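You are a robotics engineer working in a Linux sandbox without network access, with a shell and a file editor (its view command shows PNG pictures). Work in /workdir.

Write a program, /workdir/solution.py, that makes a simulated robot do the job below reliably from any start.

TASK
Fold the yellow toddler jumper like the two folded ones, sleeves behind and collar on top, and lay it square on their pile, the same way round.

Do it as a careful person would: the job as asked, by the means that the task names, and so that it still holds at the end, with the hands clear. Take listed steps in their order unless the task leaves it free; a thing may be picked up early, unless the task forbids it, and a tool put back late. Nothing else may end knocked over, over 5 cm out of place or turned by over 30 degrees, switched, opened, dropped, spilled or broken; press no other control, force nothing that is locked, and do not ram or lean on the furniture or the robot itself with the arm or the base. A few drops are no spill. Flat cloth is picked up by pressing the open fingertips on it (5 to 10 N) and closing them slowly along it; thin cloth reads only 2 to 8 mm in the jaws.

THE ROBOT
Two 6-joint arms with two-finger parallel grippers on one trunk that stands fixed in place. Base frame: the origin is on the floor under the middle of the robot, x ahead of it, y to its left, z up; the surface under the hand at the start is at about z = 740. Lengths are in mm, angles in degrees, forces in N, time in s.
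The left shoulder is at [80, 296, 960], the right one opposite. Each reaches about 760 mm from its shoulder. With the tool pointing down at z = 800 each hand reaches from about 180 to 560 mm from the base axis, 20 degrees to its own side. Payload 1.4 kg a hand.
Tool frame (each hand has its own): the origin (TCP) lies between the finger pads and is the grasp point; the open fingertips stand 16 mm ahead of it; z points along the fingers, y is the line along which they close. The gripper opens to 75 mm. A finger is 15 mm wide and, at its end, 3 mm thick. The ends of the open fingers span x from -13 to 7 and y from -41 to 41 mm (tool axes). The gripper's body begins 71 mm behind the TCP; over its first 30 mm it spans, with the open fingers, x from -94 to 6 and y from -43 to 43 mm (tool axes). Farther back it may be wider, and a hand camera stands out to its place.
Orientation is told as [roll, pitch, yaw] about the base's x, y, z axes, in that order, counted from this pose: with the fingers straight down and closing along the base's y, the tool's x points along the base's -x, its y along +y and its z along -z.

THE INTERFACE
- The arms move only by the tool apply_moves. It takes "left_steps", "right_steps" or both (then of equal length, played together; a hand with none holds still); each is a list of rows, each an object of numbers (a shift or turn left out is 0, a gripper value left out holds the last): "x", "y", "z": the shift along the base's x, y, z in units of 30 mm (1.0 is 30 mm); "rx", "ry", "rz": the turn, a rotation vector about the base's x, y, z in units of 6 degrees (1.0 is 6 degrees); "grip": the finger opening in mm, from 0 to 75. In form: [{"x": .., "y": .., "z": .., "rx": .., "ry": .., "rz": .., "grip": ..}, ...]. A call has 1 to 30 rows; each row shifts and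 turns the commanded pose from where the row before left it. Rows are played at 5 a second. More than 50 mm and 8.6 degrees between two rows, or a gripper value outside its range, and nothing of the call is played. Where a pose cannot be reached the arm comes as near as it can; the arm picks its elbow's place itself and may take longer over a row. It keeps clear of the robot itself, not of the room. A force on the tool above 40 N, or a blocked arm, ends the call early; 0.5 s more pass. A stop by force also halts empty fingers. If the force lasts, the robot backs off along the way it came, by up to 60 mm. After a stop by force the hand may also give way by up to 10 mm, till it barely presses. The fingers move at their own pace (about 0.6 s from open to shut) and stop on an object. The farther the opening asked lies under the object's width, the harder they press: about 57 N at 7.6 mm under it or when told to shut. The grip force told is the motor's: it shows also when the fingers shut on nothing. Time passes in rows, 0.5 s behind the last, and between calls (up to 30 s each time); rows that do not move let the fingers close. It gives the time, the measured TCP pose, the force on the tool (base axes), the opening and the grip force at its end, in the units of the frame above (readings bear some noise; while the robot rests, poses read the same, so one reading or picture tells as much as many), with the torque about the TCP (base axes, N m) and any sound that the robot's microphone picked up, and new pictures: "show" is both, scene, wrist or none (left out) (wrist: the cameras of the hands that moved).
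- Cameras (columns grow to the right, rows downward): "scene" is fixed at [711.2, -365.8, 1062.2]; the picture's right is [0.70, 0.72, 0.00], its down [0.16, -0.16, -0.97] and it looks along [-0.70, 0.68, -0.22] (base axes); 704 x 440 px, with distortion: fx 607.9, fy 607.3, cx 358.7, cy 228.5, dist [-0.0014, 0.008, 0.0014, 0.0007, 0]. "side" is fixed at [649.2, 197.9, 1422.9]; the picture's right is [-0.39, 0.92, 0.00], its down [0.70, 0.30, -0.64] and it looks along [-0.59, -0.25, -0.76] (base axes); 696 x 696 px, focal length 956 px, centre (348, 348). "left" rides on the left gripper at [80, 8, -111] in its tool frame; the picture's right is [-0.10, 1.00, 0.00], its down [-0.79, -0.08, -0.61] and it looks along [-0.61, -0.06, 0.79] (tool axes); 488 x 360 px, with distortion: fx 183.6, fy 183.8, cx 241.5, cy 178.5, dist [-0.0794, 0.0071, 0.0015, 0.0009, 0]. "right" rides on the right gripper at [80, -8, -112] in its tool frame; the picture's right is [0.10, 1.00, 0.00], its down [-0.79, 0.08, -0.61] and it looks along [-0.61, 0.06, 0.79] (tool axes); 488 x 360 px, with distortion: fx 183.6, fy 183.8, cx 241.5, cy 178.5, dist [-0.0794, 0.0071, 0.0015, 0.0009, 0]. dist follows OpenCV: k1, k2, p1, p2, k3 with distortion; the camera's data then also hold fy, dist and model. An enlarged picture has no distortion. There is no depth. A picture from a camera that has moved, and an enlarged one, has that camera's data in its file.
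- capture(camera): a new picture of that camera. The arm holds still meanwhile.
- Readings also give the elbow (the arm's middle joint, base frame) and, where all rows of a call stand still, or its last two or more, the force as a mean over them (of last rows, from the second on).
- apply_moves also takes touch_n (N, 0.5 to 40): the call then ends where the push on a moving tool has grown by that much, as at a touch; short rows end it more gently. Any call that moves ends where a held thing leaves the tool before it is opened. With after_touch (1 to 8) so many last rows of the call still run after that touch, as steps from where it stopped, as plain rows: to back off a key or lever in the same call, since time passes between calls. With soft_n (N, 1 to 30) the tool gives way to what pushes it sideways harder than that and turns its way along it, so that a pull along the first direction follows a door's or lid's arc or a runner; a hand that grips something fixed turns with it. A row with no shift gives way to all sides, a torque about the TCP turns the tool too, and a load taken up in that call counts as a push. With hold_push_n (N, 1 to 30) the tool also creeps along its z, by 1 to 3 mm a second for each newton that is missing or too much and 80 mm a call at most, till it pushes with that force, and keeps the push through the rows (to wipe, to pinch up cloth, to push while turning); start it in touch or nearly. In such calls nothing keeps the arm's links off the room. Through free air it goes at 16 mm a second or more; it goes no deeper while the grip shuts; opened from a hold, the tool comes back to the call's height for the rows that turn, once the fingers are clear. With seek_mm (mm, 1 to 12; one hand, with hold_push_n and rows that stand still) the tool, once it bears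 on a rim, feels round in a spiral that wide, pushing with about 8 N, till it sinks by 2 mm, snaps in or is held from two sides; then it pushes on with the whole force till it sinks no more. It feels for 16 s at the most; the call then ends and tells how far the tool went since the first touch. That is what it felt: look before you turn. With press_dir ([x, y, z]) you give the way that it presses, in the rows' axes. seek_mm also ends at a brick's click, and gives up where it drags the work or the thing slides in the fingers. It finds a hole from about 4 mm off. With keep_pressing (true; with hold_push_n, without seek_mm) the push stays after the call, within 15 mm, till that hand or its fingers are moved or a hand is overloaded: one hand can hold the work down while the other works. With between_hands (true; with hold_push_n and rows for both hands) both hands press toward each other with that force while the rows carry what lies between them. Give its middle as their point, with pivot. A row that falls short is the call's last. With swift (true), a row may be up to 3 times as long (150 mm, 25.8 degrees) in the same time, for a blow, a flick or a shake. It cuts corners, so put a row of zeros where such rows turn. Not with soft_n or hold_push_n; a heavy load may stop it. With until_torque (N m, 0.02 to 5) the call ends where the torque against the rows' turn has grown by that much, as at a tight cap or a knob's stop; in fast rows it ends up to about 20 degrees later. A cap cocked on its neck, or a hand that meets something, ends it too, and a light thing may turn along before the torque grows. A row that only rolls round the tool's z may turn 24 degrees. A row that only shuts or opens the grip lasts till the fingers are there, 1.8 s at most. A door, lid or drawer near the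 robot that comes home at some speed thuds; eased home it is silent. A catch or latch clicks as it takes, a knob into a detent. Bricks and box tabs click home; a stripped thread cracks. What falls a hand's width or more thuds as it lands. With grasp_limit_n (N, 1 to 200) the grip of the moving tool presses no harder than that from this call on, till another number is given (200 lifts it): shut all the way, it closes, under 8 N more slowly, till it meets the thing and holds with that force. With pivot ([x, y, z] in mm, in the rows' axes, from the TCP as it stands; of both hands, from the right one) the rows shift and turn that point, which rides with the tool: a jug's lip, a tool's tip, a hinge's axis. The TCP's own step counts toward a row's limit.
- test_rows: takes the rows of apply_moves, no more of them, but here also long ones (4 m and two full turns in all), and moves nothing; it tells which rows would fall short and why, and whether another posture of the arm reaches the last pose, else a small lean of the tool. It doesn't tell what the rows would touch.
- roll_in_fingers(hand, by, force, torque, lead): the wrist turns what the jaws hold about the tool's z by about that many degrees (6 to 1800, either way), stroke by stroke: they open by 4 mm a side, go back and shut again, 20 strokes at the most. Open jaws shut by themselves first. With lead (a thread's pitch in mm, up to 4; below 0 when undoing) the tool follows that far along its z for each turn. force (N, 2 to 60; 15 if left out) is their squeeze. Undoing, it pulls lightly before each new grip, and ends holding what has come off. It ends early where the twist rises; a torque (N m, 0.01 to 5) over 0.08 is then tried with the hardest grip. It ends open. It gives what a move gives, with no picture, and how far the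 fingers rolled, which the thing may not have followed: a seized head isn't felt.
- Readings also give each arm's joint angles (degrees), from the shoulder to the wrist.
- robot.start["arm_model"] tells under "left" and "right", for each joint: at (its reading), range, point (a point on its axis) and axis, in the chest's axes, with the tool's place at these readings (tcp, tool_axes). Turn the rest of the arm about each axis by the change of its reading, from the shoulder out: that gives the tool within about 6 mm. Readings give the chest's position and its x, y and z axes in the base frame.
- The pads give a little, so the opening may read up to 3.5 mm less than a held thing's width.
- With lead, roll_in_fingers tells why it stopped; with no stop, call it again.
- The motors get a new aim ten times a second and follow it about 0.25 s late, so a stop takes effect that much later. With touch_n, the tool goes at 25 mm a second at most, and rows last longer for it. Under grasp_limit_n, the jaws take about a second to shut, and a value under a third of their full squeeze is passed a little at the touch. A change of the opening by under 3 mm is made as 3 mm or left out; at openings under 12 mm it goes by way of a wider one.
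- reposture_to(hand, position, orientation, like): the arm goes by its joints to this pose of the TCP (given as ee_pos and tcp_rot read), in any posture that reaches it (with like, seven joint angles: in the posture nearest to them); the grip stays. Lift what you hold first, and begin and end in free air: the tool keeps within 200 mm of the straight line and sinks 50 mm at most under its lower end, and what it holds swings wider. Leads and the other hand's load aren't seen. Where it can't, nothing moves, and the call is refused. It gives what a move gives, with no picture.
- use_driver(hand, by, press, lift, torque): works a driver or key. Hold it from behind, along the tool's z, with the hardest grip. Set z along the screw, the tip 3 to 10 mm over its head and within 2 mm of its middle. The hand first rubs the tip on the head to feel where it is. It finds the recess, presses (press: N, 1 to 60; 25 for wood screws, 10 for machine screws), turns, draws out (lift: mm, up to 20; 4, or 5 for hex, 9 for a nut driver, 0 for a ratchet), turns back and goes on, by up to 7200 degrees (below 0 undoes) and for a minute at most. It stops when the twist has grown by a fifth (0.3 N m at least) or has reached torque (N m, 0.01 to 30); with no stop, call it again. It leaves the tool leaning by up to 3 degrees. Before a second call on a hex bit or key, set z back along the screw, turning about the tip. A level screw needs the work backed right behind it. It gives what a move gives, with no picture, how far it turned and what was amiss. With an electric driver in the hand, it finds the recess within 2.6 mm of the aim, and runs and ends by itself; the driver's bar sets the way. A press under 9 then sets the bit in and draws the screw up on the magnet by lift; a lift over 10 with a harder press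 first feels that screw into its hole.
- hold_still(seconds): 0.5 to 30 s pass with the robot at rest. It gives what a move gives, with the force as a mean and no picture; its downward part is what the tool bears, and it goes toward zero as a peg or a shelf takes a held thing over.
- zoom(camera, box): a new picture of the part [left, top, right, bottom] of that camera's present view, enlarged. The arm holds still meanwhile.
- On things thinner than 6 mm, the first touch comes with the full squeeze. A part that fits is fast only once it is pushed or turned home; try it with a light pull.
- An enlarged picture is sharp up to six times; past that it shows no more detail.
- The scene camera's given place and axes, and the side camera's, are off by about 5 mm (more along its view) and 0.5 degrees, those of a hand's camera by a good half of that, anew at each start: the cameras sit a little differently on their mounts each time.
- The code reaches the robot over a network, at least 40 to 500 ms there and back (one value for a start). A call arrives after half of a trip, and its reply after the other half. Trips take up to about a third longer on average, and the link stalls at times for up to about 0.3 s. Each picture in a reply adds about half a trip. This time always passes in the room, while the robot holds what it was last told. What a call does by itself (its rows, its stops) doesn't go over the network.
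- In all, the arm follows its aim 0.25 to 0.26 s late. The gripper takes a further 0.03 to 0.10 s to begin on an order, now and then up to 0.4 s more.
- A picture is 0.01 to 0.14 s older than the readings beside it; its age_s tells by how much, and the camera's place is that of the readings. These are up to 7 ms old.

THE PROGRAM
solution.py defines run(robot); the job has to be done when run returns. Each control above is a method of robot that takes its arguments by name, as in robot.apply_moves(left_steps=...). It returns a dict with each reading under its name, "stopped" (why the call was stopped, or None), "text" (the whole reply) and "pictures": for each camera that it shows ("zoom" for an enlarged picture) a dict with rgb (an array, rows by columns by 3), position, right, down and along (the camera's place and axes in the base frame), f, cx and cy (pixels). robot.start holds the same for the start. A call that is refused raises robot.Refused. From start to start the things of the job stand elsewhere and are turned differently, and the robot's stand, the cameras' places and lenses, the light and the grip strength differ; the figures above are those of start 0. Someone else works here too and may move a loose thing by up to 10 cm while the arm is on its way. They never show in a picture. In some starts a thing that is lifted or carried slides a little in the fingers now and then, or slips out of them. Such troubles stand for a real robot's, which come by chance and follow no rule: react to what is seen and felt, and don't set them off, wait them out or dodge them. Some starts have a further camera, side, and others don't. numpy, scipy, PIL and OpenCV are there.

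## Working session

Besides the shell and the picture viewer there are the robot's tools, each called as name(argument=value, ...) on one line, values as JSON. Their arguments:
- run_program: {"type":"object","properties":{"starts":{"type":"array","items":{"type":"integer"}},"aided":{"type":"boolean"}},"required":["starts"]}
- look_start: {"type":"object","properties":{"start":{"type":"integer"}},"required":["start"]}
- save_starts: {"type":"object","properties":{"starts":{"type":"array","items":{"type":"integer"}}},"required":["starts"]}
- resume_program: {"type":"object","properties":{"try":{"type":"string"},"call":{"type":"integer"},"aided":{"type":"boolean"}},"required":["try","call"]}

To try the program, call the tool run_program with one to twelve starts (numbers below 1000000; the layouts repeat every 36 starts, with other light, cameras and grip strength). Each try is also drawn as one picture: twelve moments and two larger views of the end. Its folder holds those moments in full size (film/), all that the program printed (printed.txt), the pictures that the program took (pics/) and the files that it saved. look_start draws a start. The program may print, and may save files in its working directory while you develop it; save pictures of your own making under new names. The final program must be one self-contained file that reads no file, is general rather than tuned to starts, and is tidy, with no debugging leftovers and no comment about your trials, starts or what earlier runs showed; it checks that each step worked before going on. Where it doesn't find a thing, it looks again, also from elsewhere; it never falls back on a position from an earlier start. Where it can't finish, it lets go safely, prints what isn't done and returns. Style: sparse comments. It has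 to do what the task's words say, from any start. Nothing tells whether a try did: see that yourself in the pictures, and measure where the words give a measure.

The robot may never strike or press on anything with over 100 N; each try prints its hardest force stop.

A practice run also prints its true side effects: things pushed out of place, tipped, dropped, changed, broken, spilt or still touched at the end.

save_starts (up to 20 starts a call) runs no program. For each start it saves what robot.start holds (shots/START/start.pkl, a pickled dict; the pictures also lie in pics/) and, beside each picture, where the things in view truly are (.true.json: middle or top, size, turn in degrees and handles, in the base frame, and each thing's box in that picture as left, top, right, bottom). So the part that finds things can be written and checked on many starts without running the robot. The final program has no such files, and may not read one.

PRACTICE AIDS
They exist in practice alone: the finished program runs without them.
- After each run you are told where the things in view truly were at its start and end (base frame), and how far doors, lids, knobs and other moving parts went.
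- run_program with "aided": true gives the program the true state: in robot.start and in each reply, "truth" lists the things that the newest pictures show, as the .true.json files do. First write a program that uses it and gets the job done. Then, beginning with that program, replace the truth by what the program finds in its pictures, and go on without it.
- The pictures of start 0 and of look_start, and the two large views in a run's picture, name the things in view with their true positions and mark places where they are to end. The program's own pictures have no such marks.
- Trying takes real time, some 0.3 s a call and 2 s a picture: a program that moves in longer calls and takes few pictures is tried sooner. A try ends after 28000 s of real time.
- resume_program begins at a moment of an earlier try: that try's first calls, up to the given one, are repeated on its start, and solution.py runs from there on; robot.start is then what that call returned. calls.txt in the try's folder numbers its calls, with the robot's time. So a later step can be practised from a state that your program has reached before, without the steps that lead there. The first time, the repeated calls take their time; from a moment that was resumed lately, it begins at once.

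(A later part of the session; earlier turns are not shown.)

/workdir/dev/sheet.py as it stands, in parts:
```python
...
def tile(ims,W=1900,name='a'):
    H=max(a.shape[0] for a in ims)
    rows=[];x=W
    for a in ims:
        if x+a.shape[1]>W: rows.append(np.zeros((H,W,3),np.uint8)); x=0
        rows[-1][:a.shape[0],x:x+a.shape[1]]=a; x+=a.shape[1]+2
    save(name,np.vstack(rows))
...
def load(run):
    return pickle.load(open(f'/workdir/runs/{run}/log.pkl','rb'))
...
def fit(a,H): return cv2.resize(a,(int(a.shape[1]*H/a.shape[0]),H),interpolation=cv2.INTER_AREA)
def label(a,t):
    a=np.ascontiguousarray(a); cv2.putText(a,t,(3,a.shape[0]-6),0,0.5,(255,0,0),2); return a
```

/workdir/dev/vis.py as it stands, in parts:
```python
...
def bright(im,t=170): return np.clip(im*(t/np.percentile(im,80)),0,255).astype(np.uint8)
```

```bash
cd /workdir/dev; for s in 0 3 6 9 4 7 10 2 5 8 11; do echo "== $s"; grep "NOTE\|    |" ../runs/017_start$s/log.txt | grep -v "jumper\|turn in\|on face\|NOTE cuff" | cut -c6-170; done; tail -9 ../runs/017_start1/log.txt | cut -c1-200;  tail -9 ../runs/017_start3/log.txt | cut -c1-200; python3 tv.py 017 0,3,6,9,2,5,8,11 fold_sides 235 1.42 6;  cp ../v/a.png ../v/b.png; python3 tv.py 017 4,7,10 fold_sides 235 1.0 6
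```

```text
== 0
variant True 116 {'ops': (165,), 'shift': -5, 'roll': 20, 'top': 40, 'last': 185, 'repairs': 1, 'cuff': False}
widths [[153, 159, 171, 159, 141, 130, 124], [155, 169, 193, 197, 174, 158, 148]]
widths [[93, 97, 105, 113, 127, 120, 100], [97, 94, 92, 91, 101, 110, 96]]
widths [[96, 97, 102, 101, 91, 82, 79], [95, 95, 92, 93, 99, 100, 96]]
== 3
variant True 116 {'ops': (165,), 'shift': -5, 'roll': 20, 'top': 55, 'last': 185, 'repairs': 1, 'cuff': False}
widths [[148, 156, 176, 171, 145, 130, 118], [161, 173, 195, 194, 172, 160, 133]]
 the left forearm leant on something, up to 15 N
 the left forearm leant on something, up to 13 N
 the left forearm leant on something, up to 13 N
 the left forearm leant on something, up to 13 N
 the left forearm leant on something, up to 12 N
 the left forearm leant on something, up to 13 N
 the left forearm leant on something, up to 13 N
 the left forearm leant on something, up to 14 N
 the left forearm leant on something, up to 12 N
widths [[110, 104, 112, 113, 117, 125, 120], [93, 97, 97, 98, 108, 114, 117]]
 the left forearm leant on something, up to 34 N
 stops so far: 1
FAILED Stopped('stopped in row 9 (left hand): the arm was blocked (forearm on something outside); the commanded pose is now the measured one') [('do', 692), ('fold_s
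== 6
variant True 116 {'ops': (180,), 'shift': -5, 'roll': 20, 'top': 40, 'last': 185, 'repairs': 1, 'cuff': False}
widths [[141, 162, 175, 182, 183, 170, 159], [158, 163, 182, 171, 153, 144, 133]]
 the left forearm leant on something, up to 6 N
 the left forearm leant on something, up to 6 N
 the left forearm leant on something, up to 5 N
 the left forearm leant on something, up to 5 N
 the left forearm leant on something, up to 5 N
 the left forearm leant on something, up to 5 N
 the left forearm leant on something, up to 5 N
 the left forearm leant on something, up to 6 N
 the left forearm leant on something, up to 5 N
widths [[88, 94, 95, 98, 108, 123, 113], [120, 105, 78, 75, 95, 100, 100]]
 the left forearm leant on something, up to 7 N
 the left forearm leant on something, up to 6 N
 the left forearm leant on something, up to 6 N
 the left forearm leant on something, up to 6 N
 the left forearm leant on something, up to 6 N
 the left forearm leant on something, up to 6 N
 the left forearm leant on something, up to 6 N
 the left forearm leant on something, up to 8 N
 the left forearm leant on something, up to 5 N
widths [[88, 94, 97, 98, 101, 103, 104], [88, 87, 84, 85, 97, 102, 98]]
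== 9
variant True 116 {'ops': (180,), 'shift': -5, 'roll': 20, 'top': 55, 'last': 185, 'repairs': 1, 'cuff': False}
widths [[156, 171, 192, 187, 162, 145, 124], [153, 164, 190, 184, 161, 146, 125]]
widths [[100, 95, 94, 95, 102, 105, 104], [97, 96, 94, 94, 96, 104, 101]]
widths [[102, 97, 94, 93, 92, 97, 100], [97, 98, 98, 96, 93, 89, 85]]
== 4
variant True 116 {'ops': (120, 280), 'shift': -5, 'roll': 20, 'top': 60, 'last': 185, 'repairs': 1, 'cuff': False}
widths [[135, 160, 164, 163, 168, 168, 155], [162, 171, 195, 190, 171, 159, 132]]
widths [[95, 96, 100, 117, 168, 162, 109], [88, 91, 115, 142, 165, 129, 116]]
widths [[95, 96, 100, 103, 104, 106, 107], [88, 89, 87, 88, 91, 119, 100]]
widths [[95, 98, 102, 105, 106, 102, 99], [88, 89, 87, 86, 89, 81, 78]]
== 7
variant True 116 {'ops': (250, 100), 'shift': -5, 'roll': 20, 'top': 60, 'last': 185, 'repairs': 1, 'cuff': False}
widths [[147, 154, 166, 154, 148, 142, 132], [154, 167, 185, 183, 161, 147, 117]]
widths [[131, 148, 142, 138, 120, 116, 88], [122, 145, 129, 119, 99, 97, 95]]
widths [[83, 90, 114, 122, 120, 118, 88], [86, 95, 103, 103, 99, 97, 95]]
widths [[81, 90, 104, 100, 78, 70, 66], [84, 97, 105, 107, 103, 101, 97]]
== 10
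variant True 116 {'ops': (140, 290), 'shift': -5, 'roll': 20, 'top': 60, 'last': 185, 'repairs': 1, 'cuff': False}
widths [[137, 147, 166, 153, 136, 125, 117], [162, 175, 193, 194, 173, 158, 134]]
widths [[89, 93, 100, 111, 126, 119, 99], [90, 93, 91, 104, 147, 108, 108]]
widths [[88, 93, 98, 103, 120, 113, 83], [90, 93, 91, 90, 95, 98, 104]]
widths [[88, 93, 98, 95, 88, 91, 83], [90, 93, 93, 92, 97, 96, 92]]
== 2
variant False 135 {'ops': (0,), 'shift': -5, 'roll': 20, 'top': 60, 'last': 185, 'repairs': 1, 'cuff': True, 'lever': 255, 'across': 225, 'end': (335, 55)}
widths [[142, 175, 194, 206, 198, 179, 163], [143, 196, 217, 221, 223, 222, 218]]
widths [[66, 85, 79, 92, 114, 117, 121], [89, 96, 101, 109, 119, 126, 128]]
widths [[64, 83, 80, 96, 116, 123, 113], [85, 98, 97, 97, 93, 86, 80]]
== 5
variant False 135 {'ops': (0,), 'shift': -5, 'roll': 20, 'top': 60, 'last': 185, 'repairs': 1, 'cuff': True, 'lever': 270, 'across': 225, 'end': (335, 55)}
widths [[143, 200, 223, 229, 236, 241, 215], [146, 197, 214, 220, 223, 222, 218]]
widths [[67, 86, 89, 103, 126, 129, 123], [84, 98, 94, 102, 117, 126, 122]]
widths [[67, 86, 83, 83, 82, 81, 79], [84, 98, 93, 90, 89, 86, 86]]
== 8
variant False 135 {'ops': (0,), 'shift': -5, 'roll': 20, 'top': 60, 'last': 185, 'repairs': 1, 'cuff': True, 'lever': 255, 'across': 195, 'end': (335, 55)}
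widths [[149, 202, 219, 225, 234, 235, 206], [144, 191, 218, 226, 235, 236, 231]]
widths [[95, 96, 103, 111, 118, 125, 130], [102, 101, 100, 106, 113, 118, 119]]
widths [[97, 96, 97, 101, 94, 89, 84], [100, 101, 98, 100, 97, 92, 89]]
== 11
variant False 135 {'ops': (0,), 'shift': -5, 'roll': 20, 'top': 60, 'last': 185, 'repairs': 1, 'cuff': True, 'lever': 270, 'across': 195, 'end': (335, 55)}
widths [[150, 201, 218, 222, 221, 218, 181], [157, 208, 223, 229, 234, 235, 118]]
widths [[68, 97, 90, 104, 127, 134, 129], [91, 102, 95, 105, 120, 123, 116]]
widths [[66, 97, 84, 86, 83, 82, 81], [87, 100, 93, 95, 96, 91, 90]]
    r 4 tip [ 469.7 -201.2  935. ] [0.7, -2.7, -0.4] err [-0.3 -1.2  5. ] F [-2.0, -0.1, -0.9] w 0.0 40.8
#3 find_jumper/survey/look apply_moves t=5.0 real 9 
    l 4 tip [527.3 115.  913. ] [0.2, -14.0, -24.6] err [-2.7  0.   3. ] F [-1.9, 0.7, -1.4] w 0.0 41.0
    r 4 tip [ 527.2 -115.5  910.5] [-0.3, -13.0, 24.5] err [-2.8 -0.4  0.5] F [-1.9, -0.6, -0.2] w 0.0 40.9
#4 find_jumper/look apply_moves t=7.9 real 14 stopped in row 6 (right hand): the arm was blocked; the commanded pose is now the measured one
    l 6 tip [291.7 135.4 901.9] [-0.6, -35.2, -0.1] err [ 1.7 -1.6  1.8] F [0.1, -0.7, 0.2] w 0.0 40.4
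    r 6 tip [ 287.4 -113.9  890.9] [0.4, -35.0, 0.3] err [-2.6 -1.  -9.1] F [-0.3, -1.0, -1.5] w 0.0 40.7
    | stops so far: 1
NOTE FAILED Stopped('stopped in row 6 (right hand): the arm was blocked; the commanded pose is now the measured one') [('do', 687), ('find_jumper', 468), ('look', 376), ('move', 371), ('play', 360)]
    l 4 tip [543.7  76.5 759.5] [19.8, -23.6, 0.7] err [1.  0.8 1.3] F [-3.1, 2.6, 0.6] w 31.6 0.0
#68 fold_sides/turn_in apply_moves t=134.8 real 1102 
    l 12 tip [537.3 144.1 910.1] [0.4, -14.0, 1.0] err [-2.4 -0.6 -0.5] F [-4.3, 1.1, -1.1] w 31.6 0.1
#69 fold_sides/turn_in apply_moves t=137.5 real 1105 stopped in row 9 (left hand): the arm was blocked (forearm on something outside); the commanded pose is now the measured one
    l 9 tip [356.  397.  899.9] [0.7, -0.9, 0.1] err [ 17.5 -19.8  -1.2] F [0.0, 0.1, -0.3] w 31.6 0.2
    r 9 tip [576.  -94.9 819.4] [0.2, -19.0, 2.5] err [-14.2 -17.2   6.3] F [-1.2, -0.3, -0.9] w 31.9 0.0
    | the left forearm leant on something, up to 34 N
    | stops so far: 1
NOTE FAILED Stopped('stopped in row 9 (left hand): the arm was blocked (forearm on something outside); the commanded pose is now the measured one') [('do', 692), ('fold_sides', 596), ('turn_in', 516),
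```

View /workdir/v/b.png

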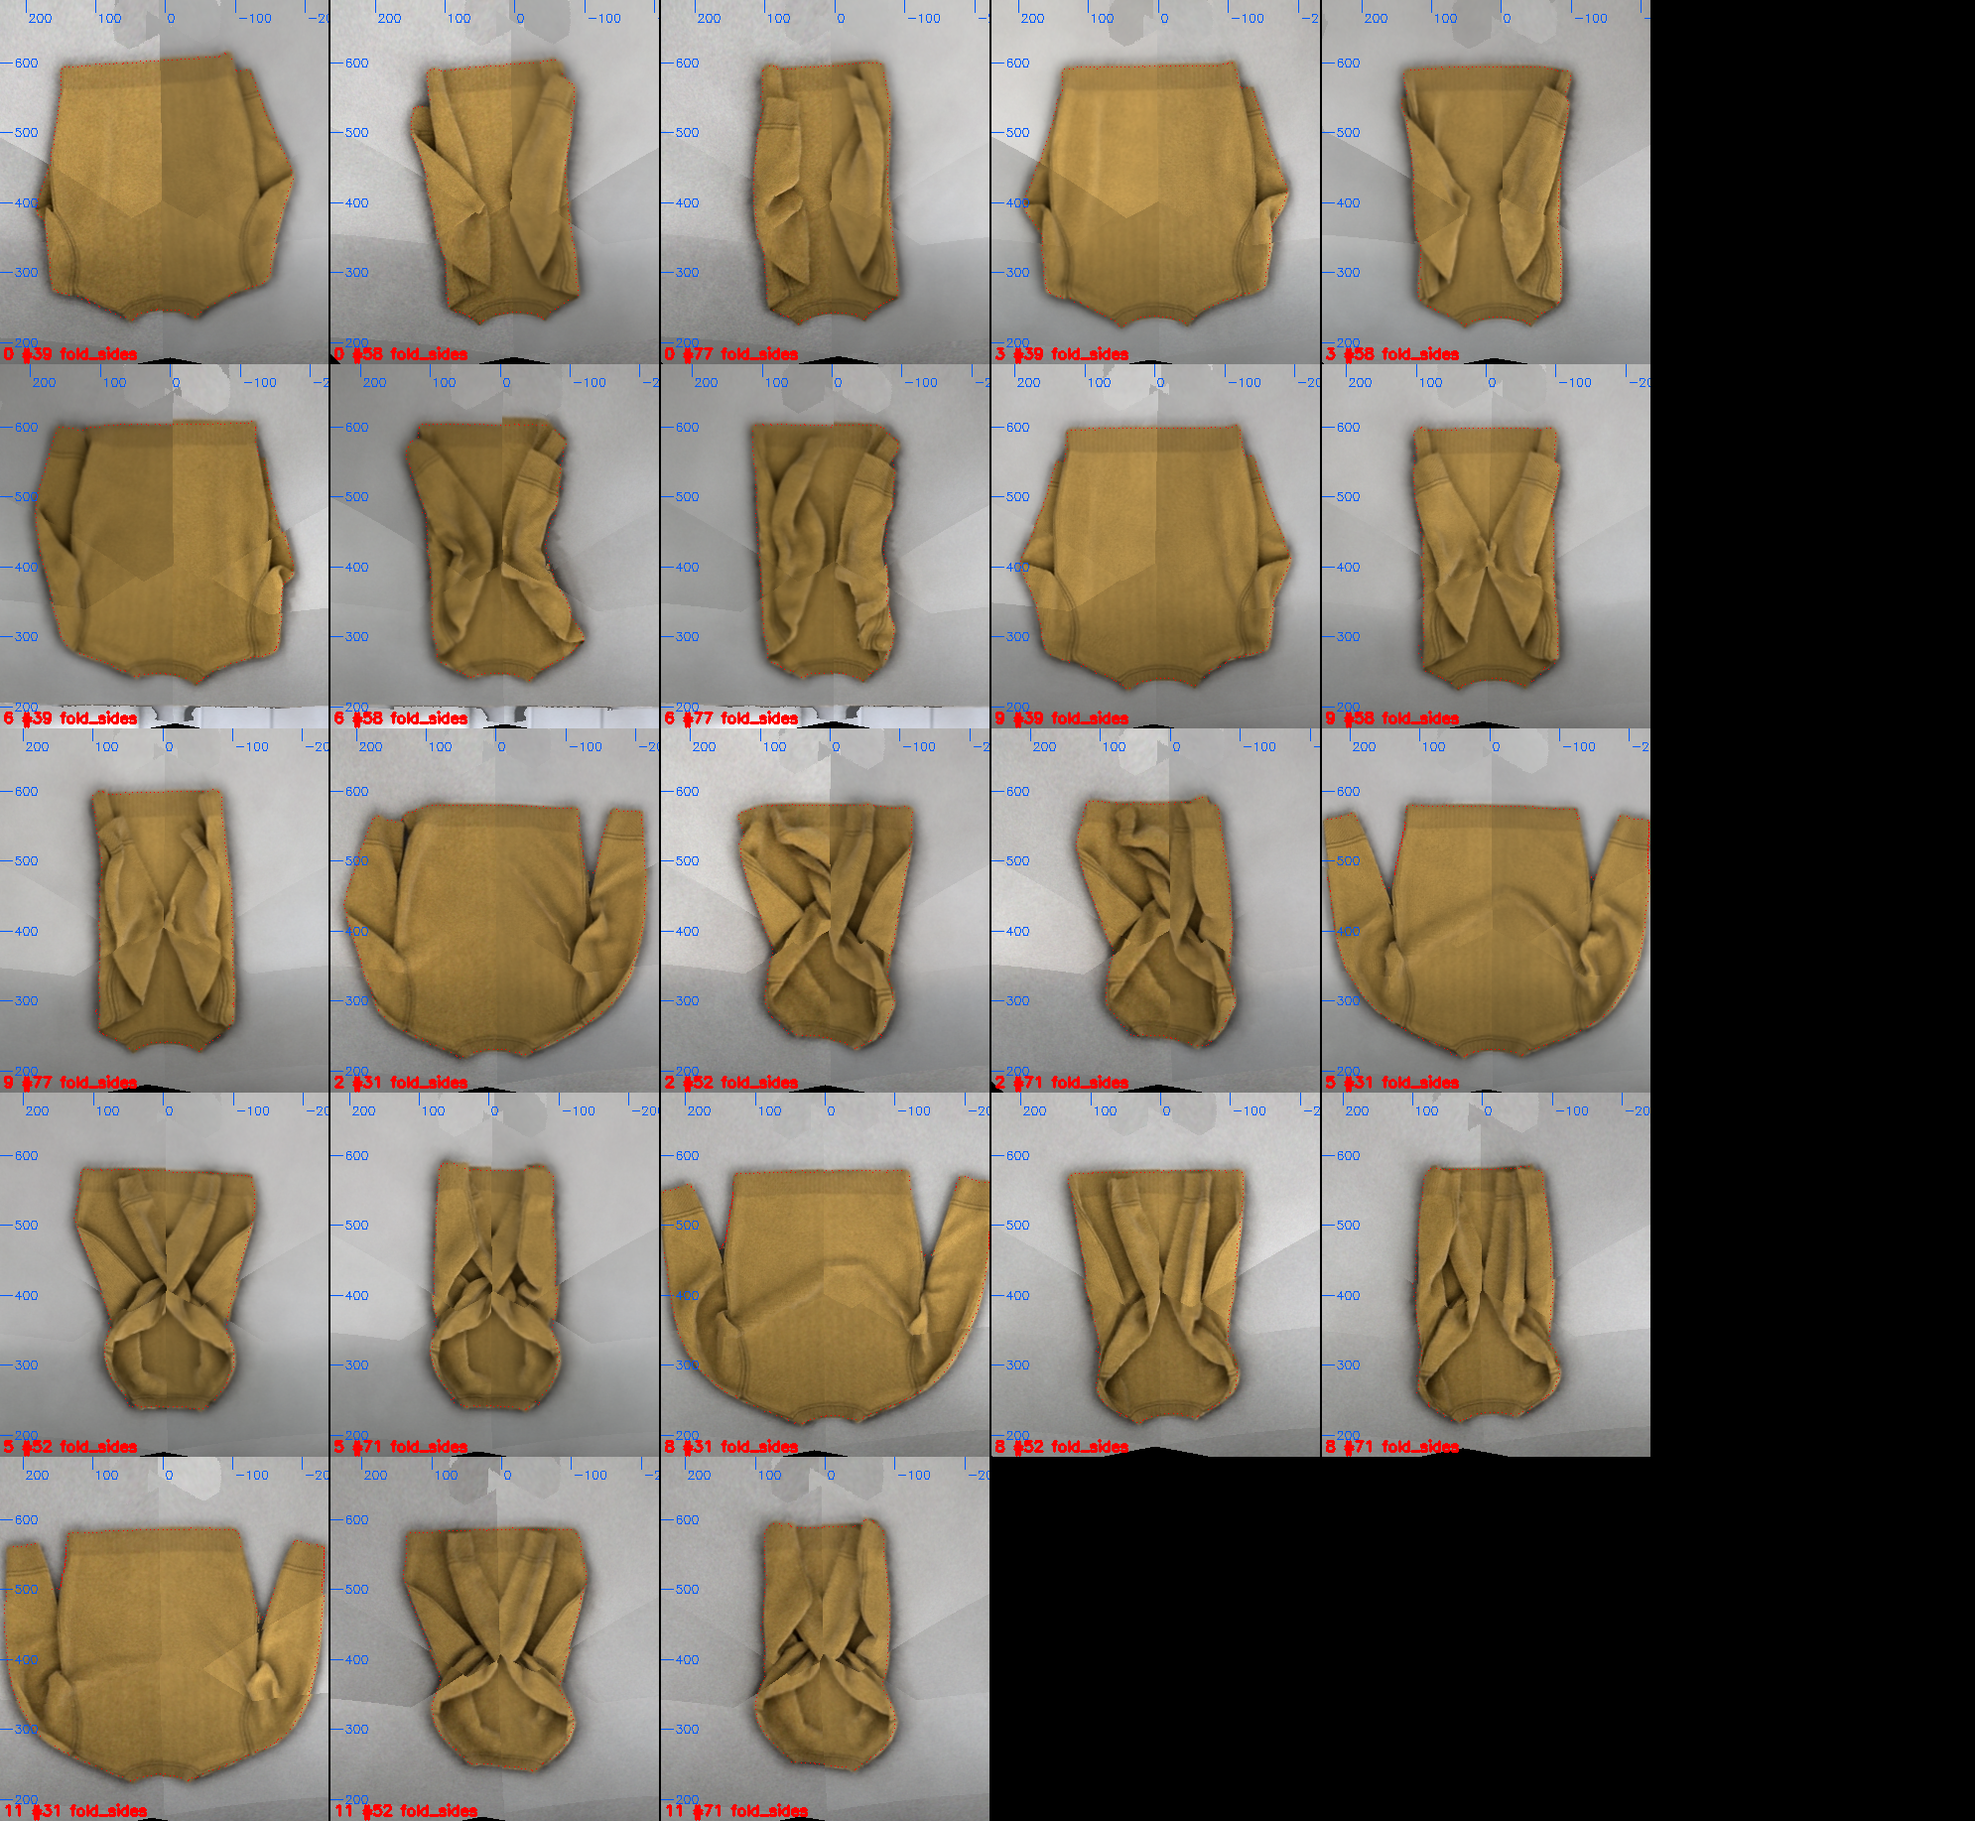

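View /workdir/v/a.png

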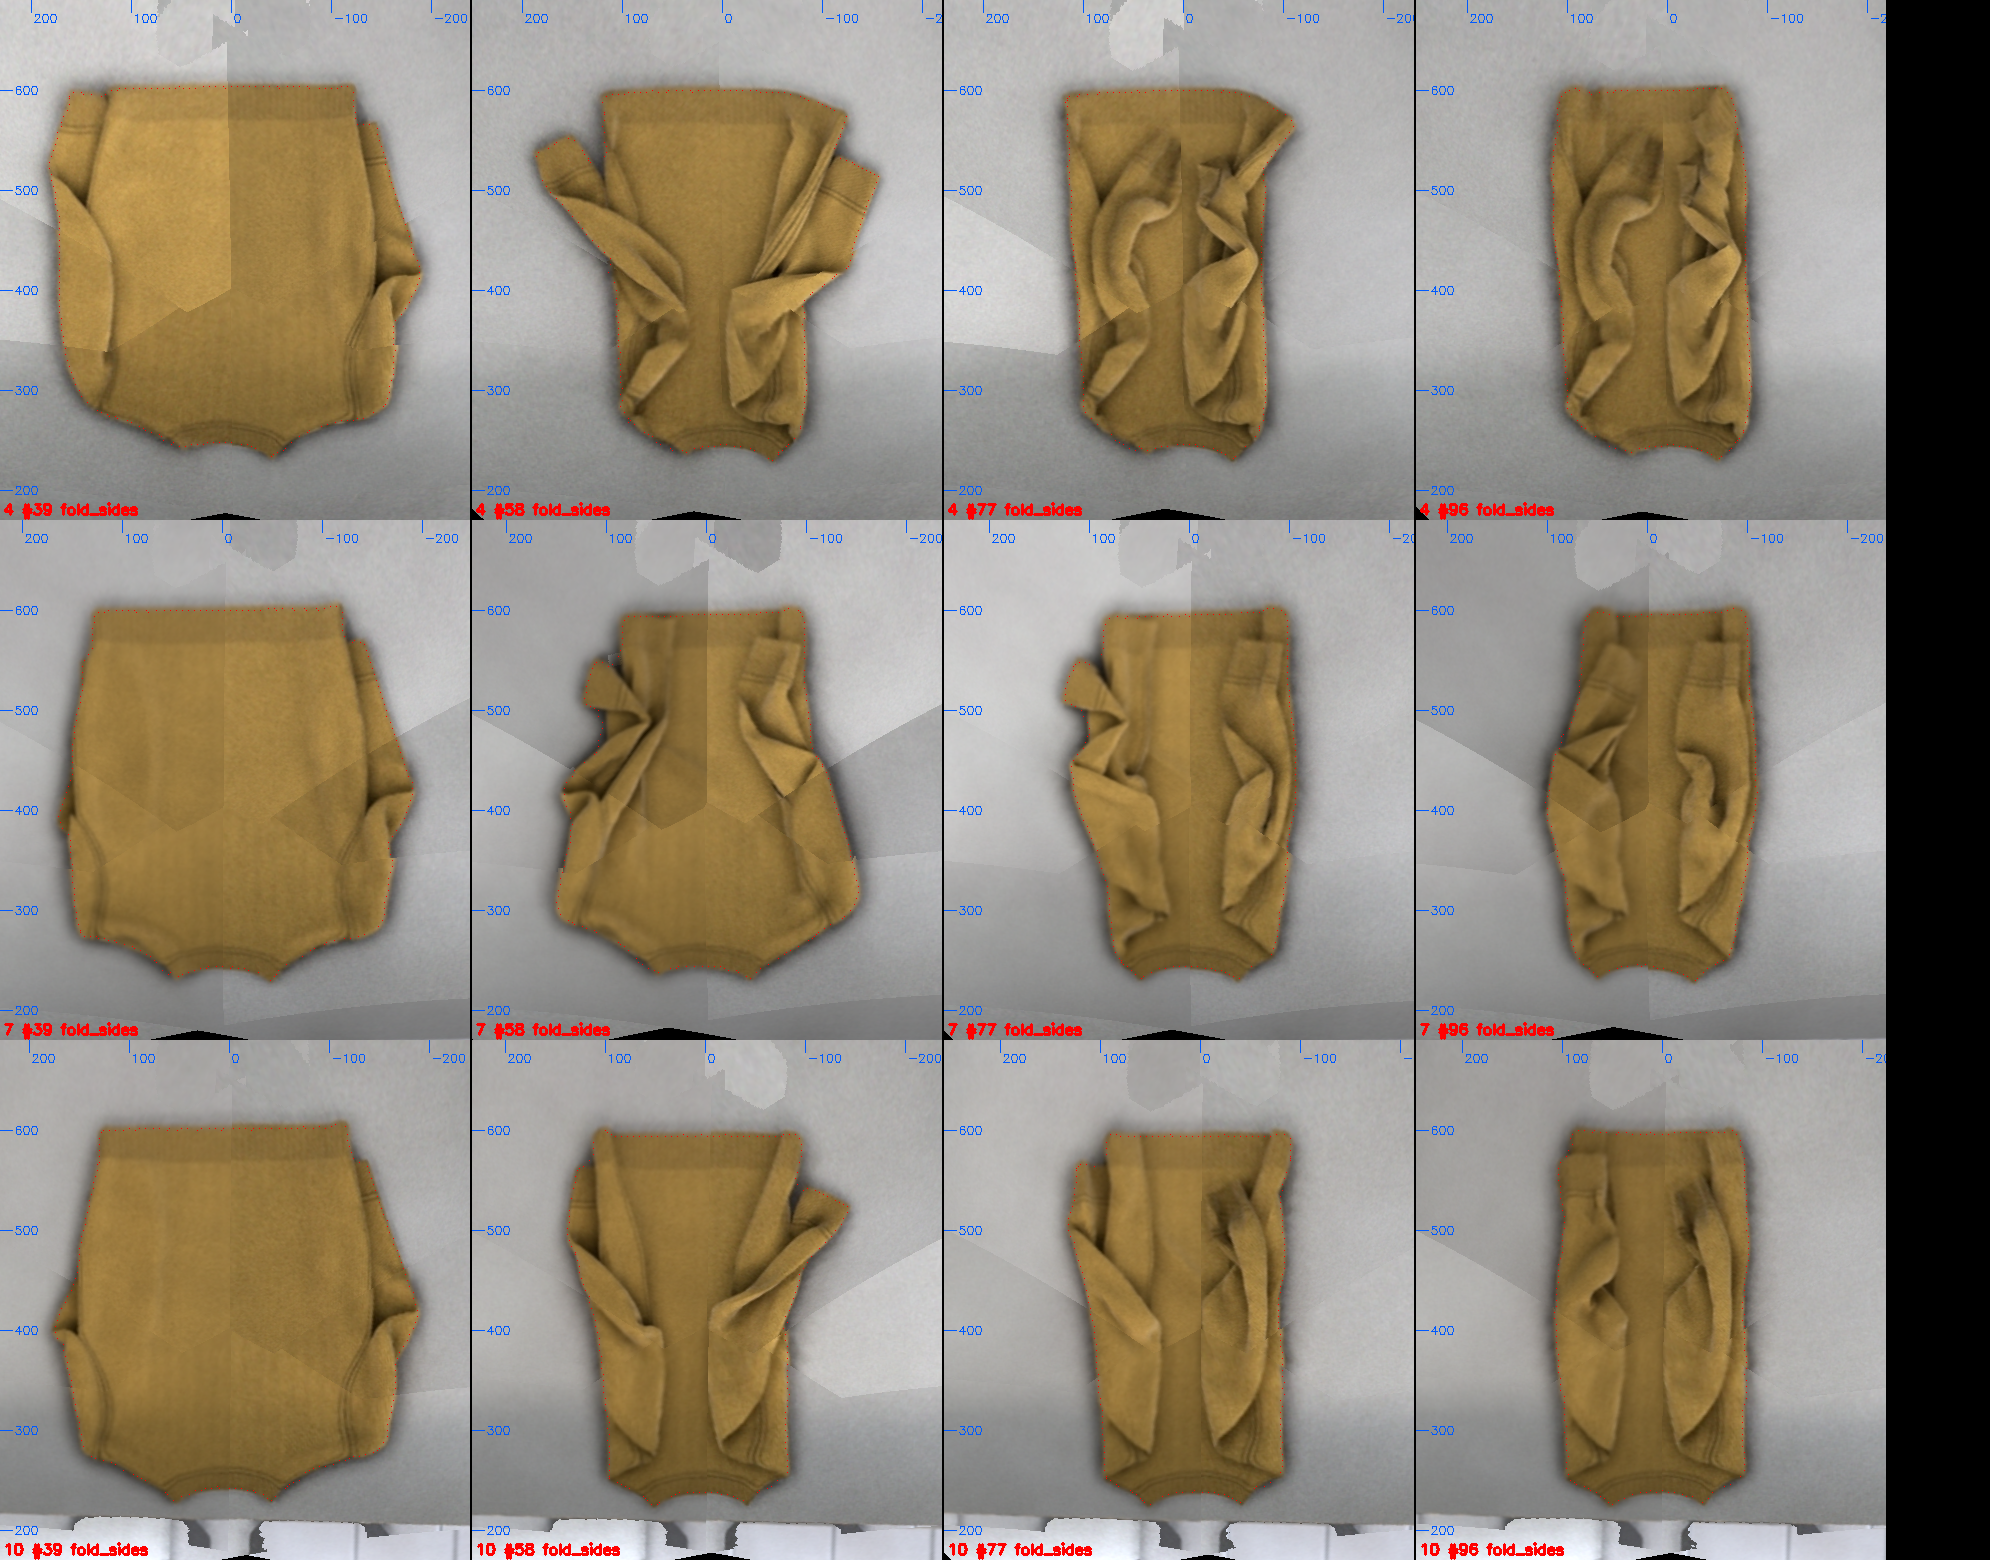

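```bash
cd /workdir/dev
python3 - <<'E'
from sheet import *
ims=[]
for run in ('017_start0','017_start3','017_start9','017_start10','017_start4','017_start6'):
    log=load(run)[1]
    for tag in ('turn_over/look','turn_over/pinch'):
      k=[i for i,(t,r,c) in enumerate(log) if t==tag and r.get('pictures')][-1]
      for cam in ('left','right'):
        a=bright(log[k][1]['pictures'][cam]['rgb'],150)[::-1,::-1]
        ims.append(label(fit(a[20:330,30:460],330),f'{run} {cam} {log[k][1][cam+"_grip_width"]}'))
tile(ims,1900)
E
```

```text
(no output)
```

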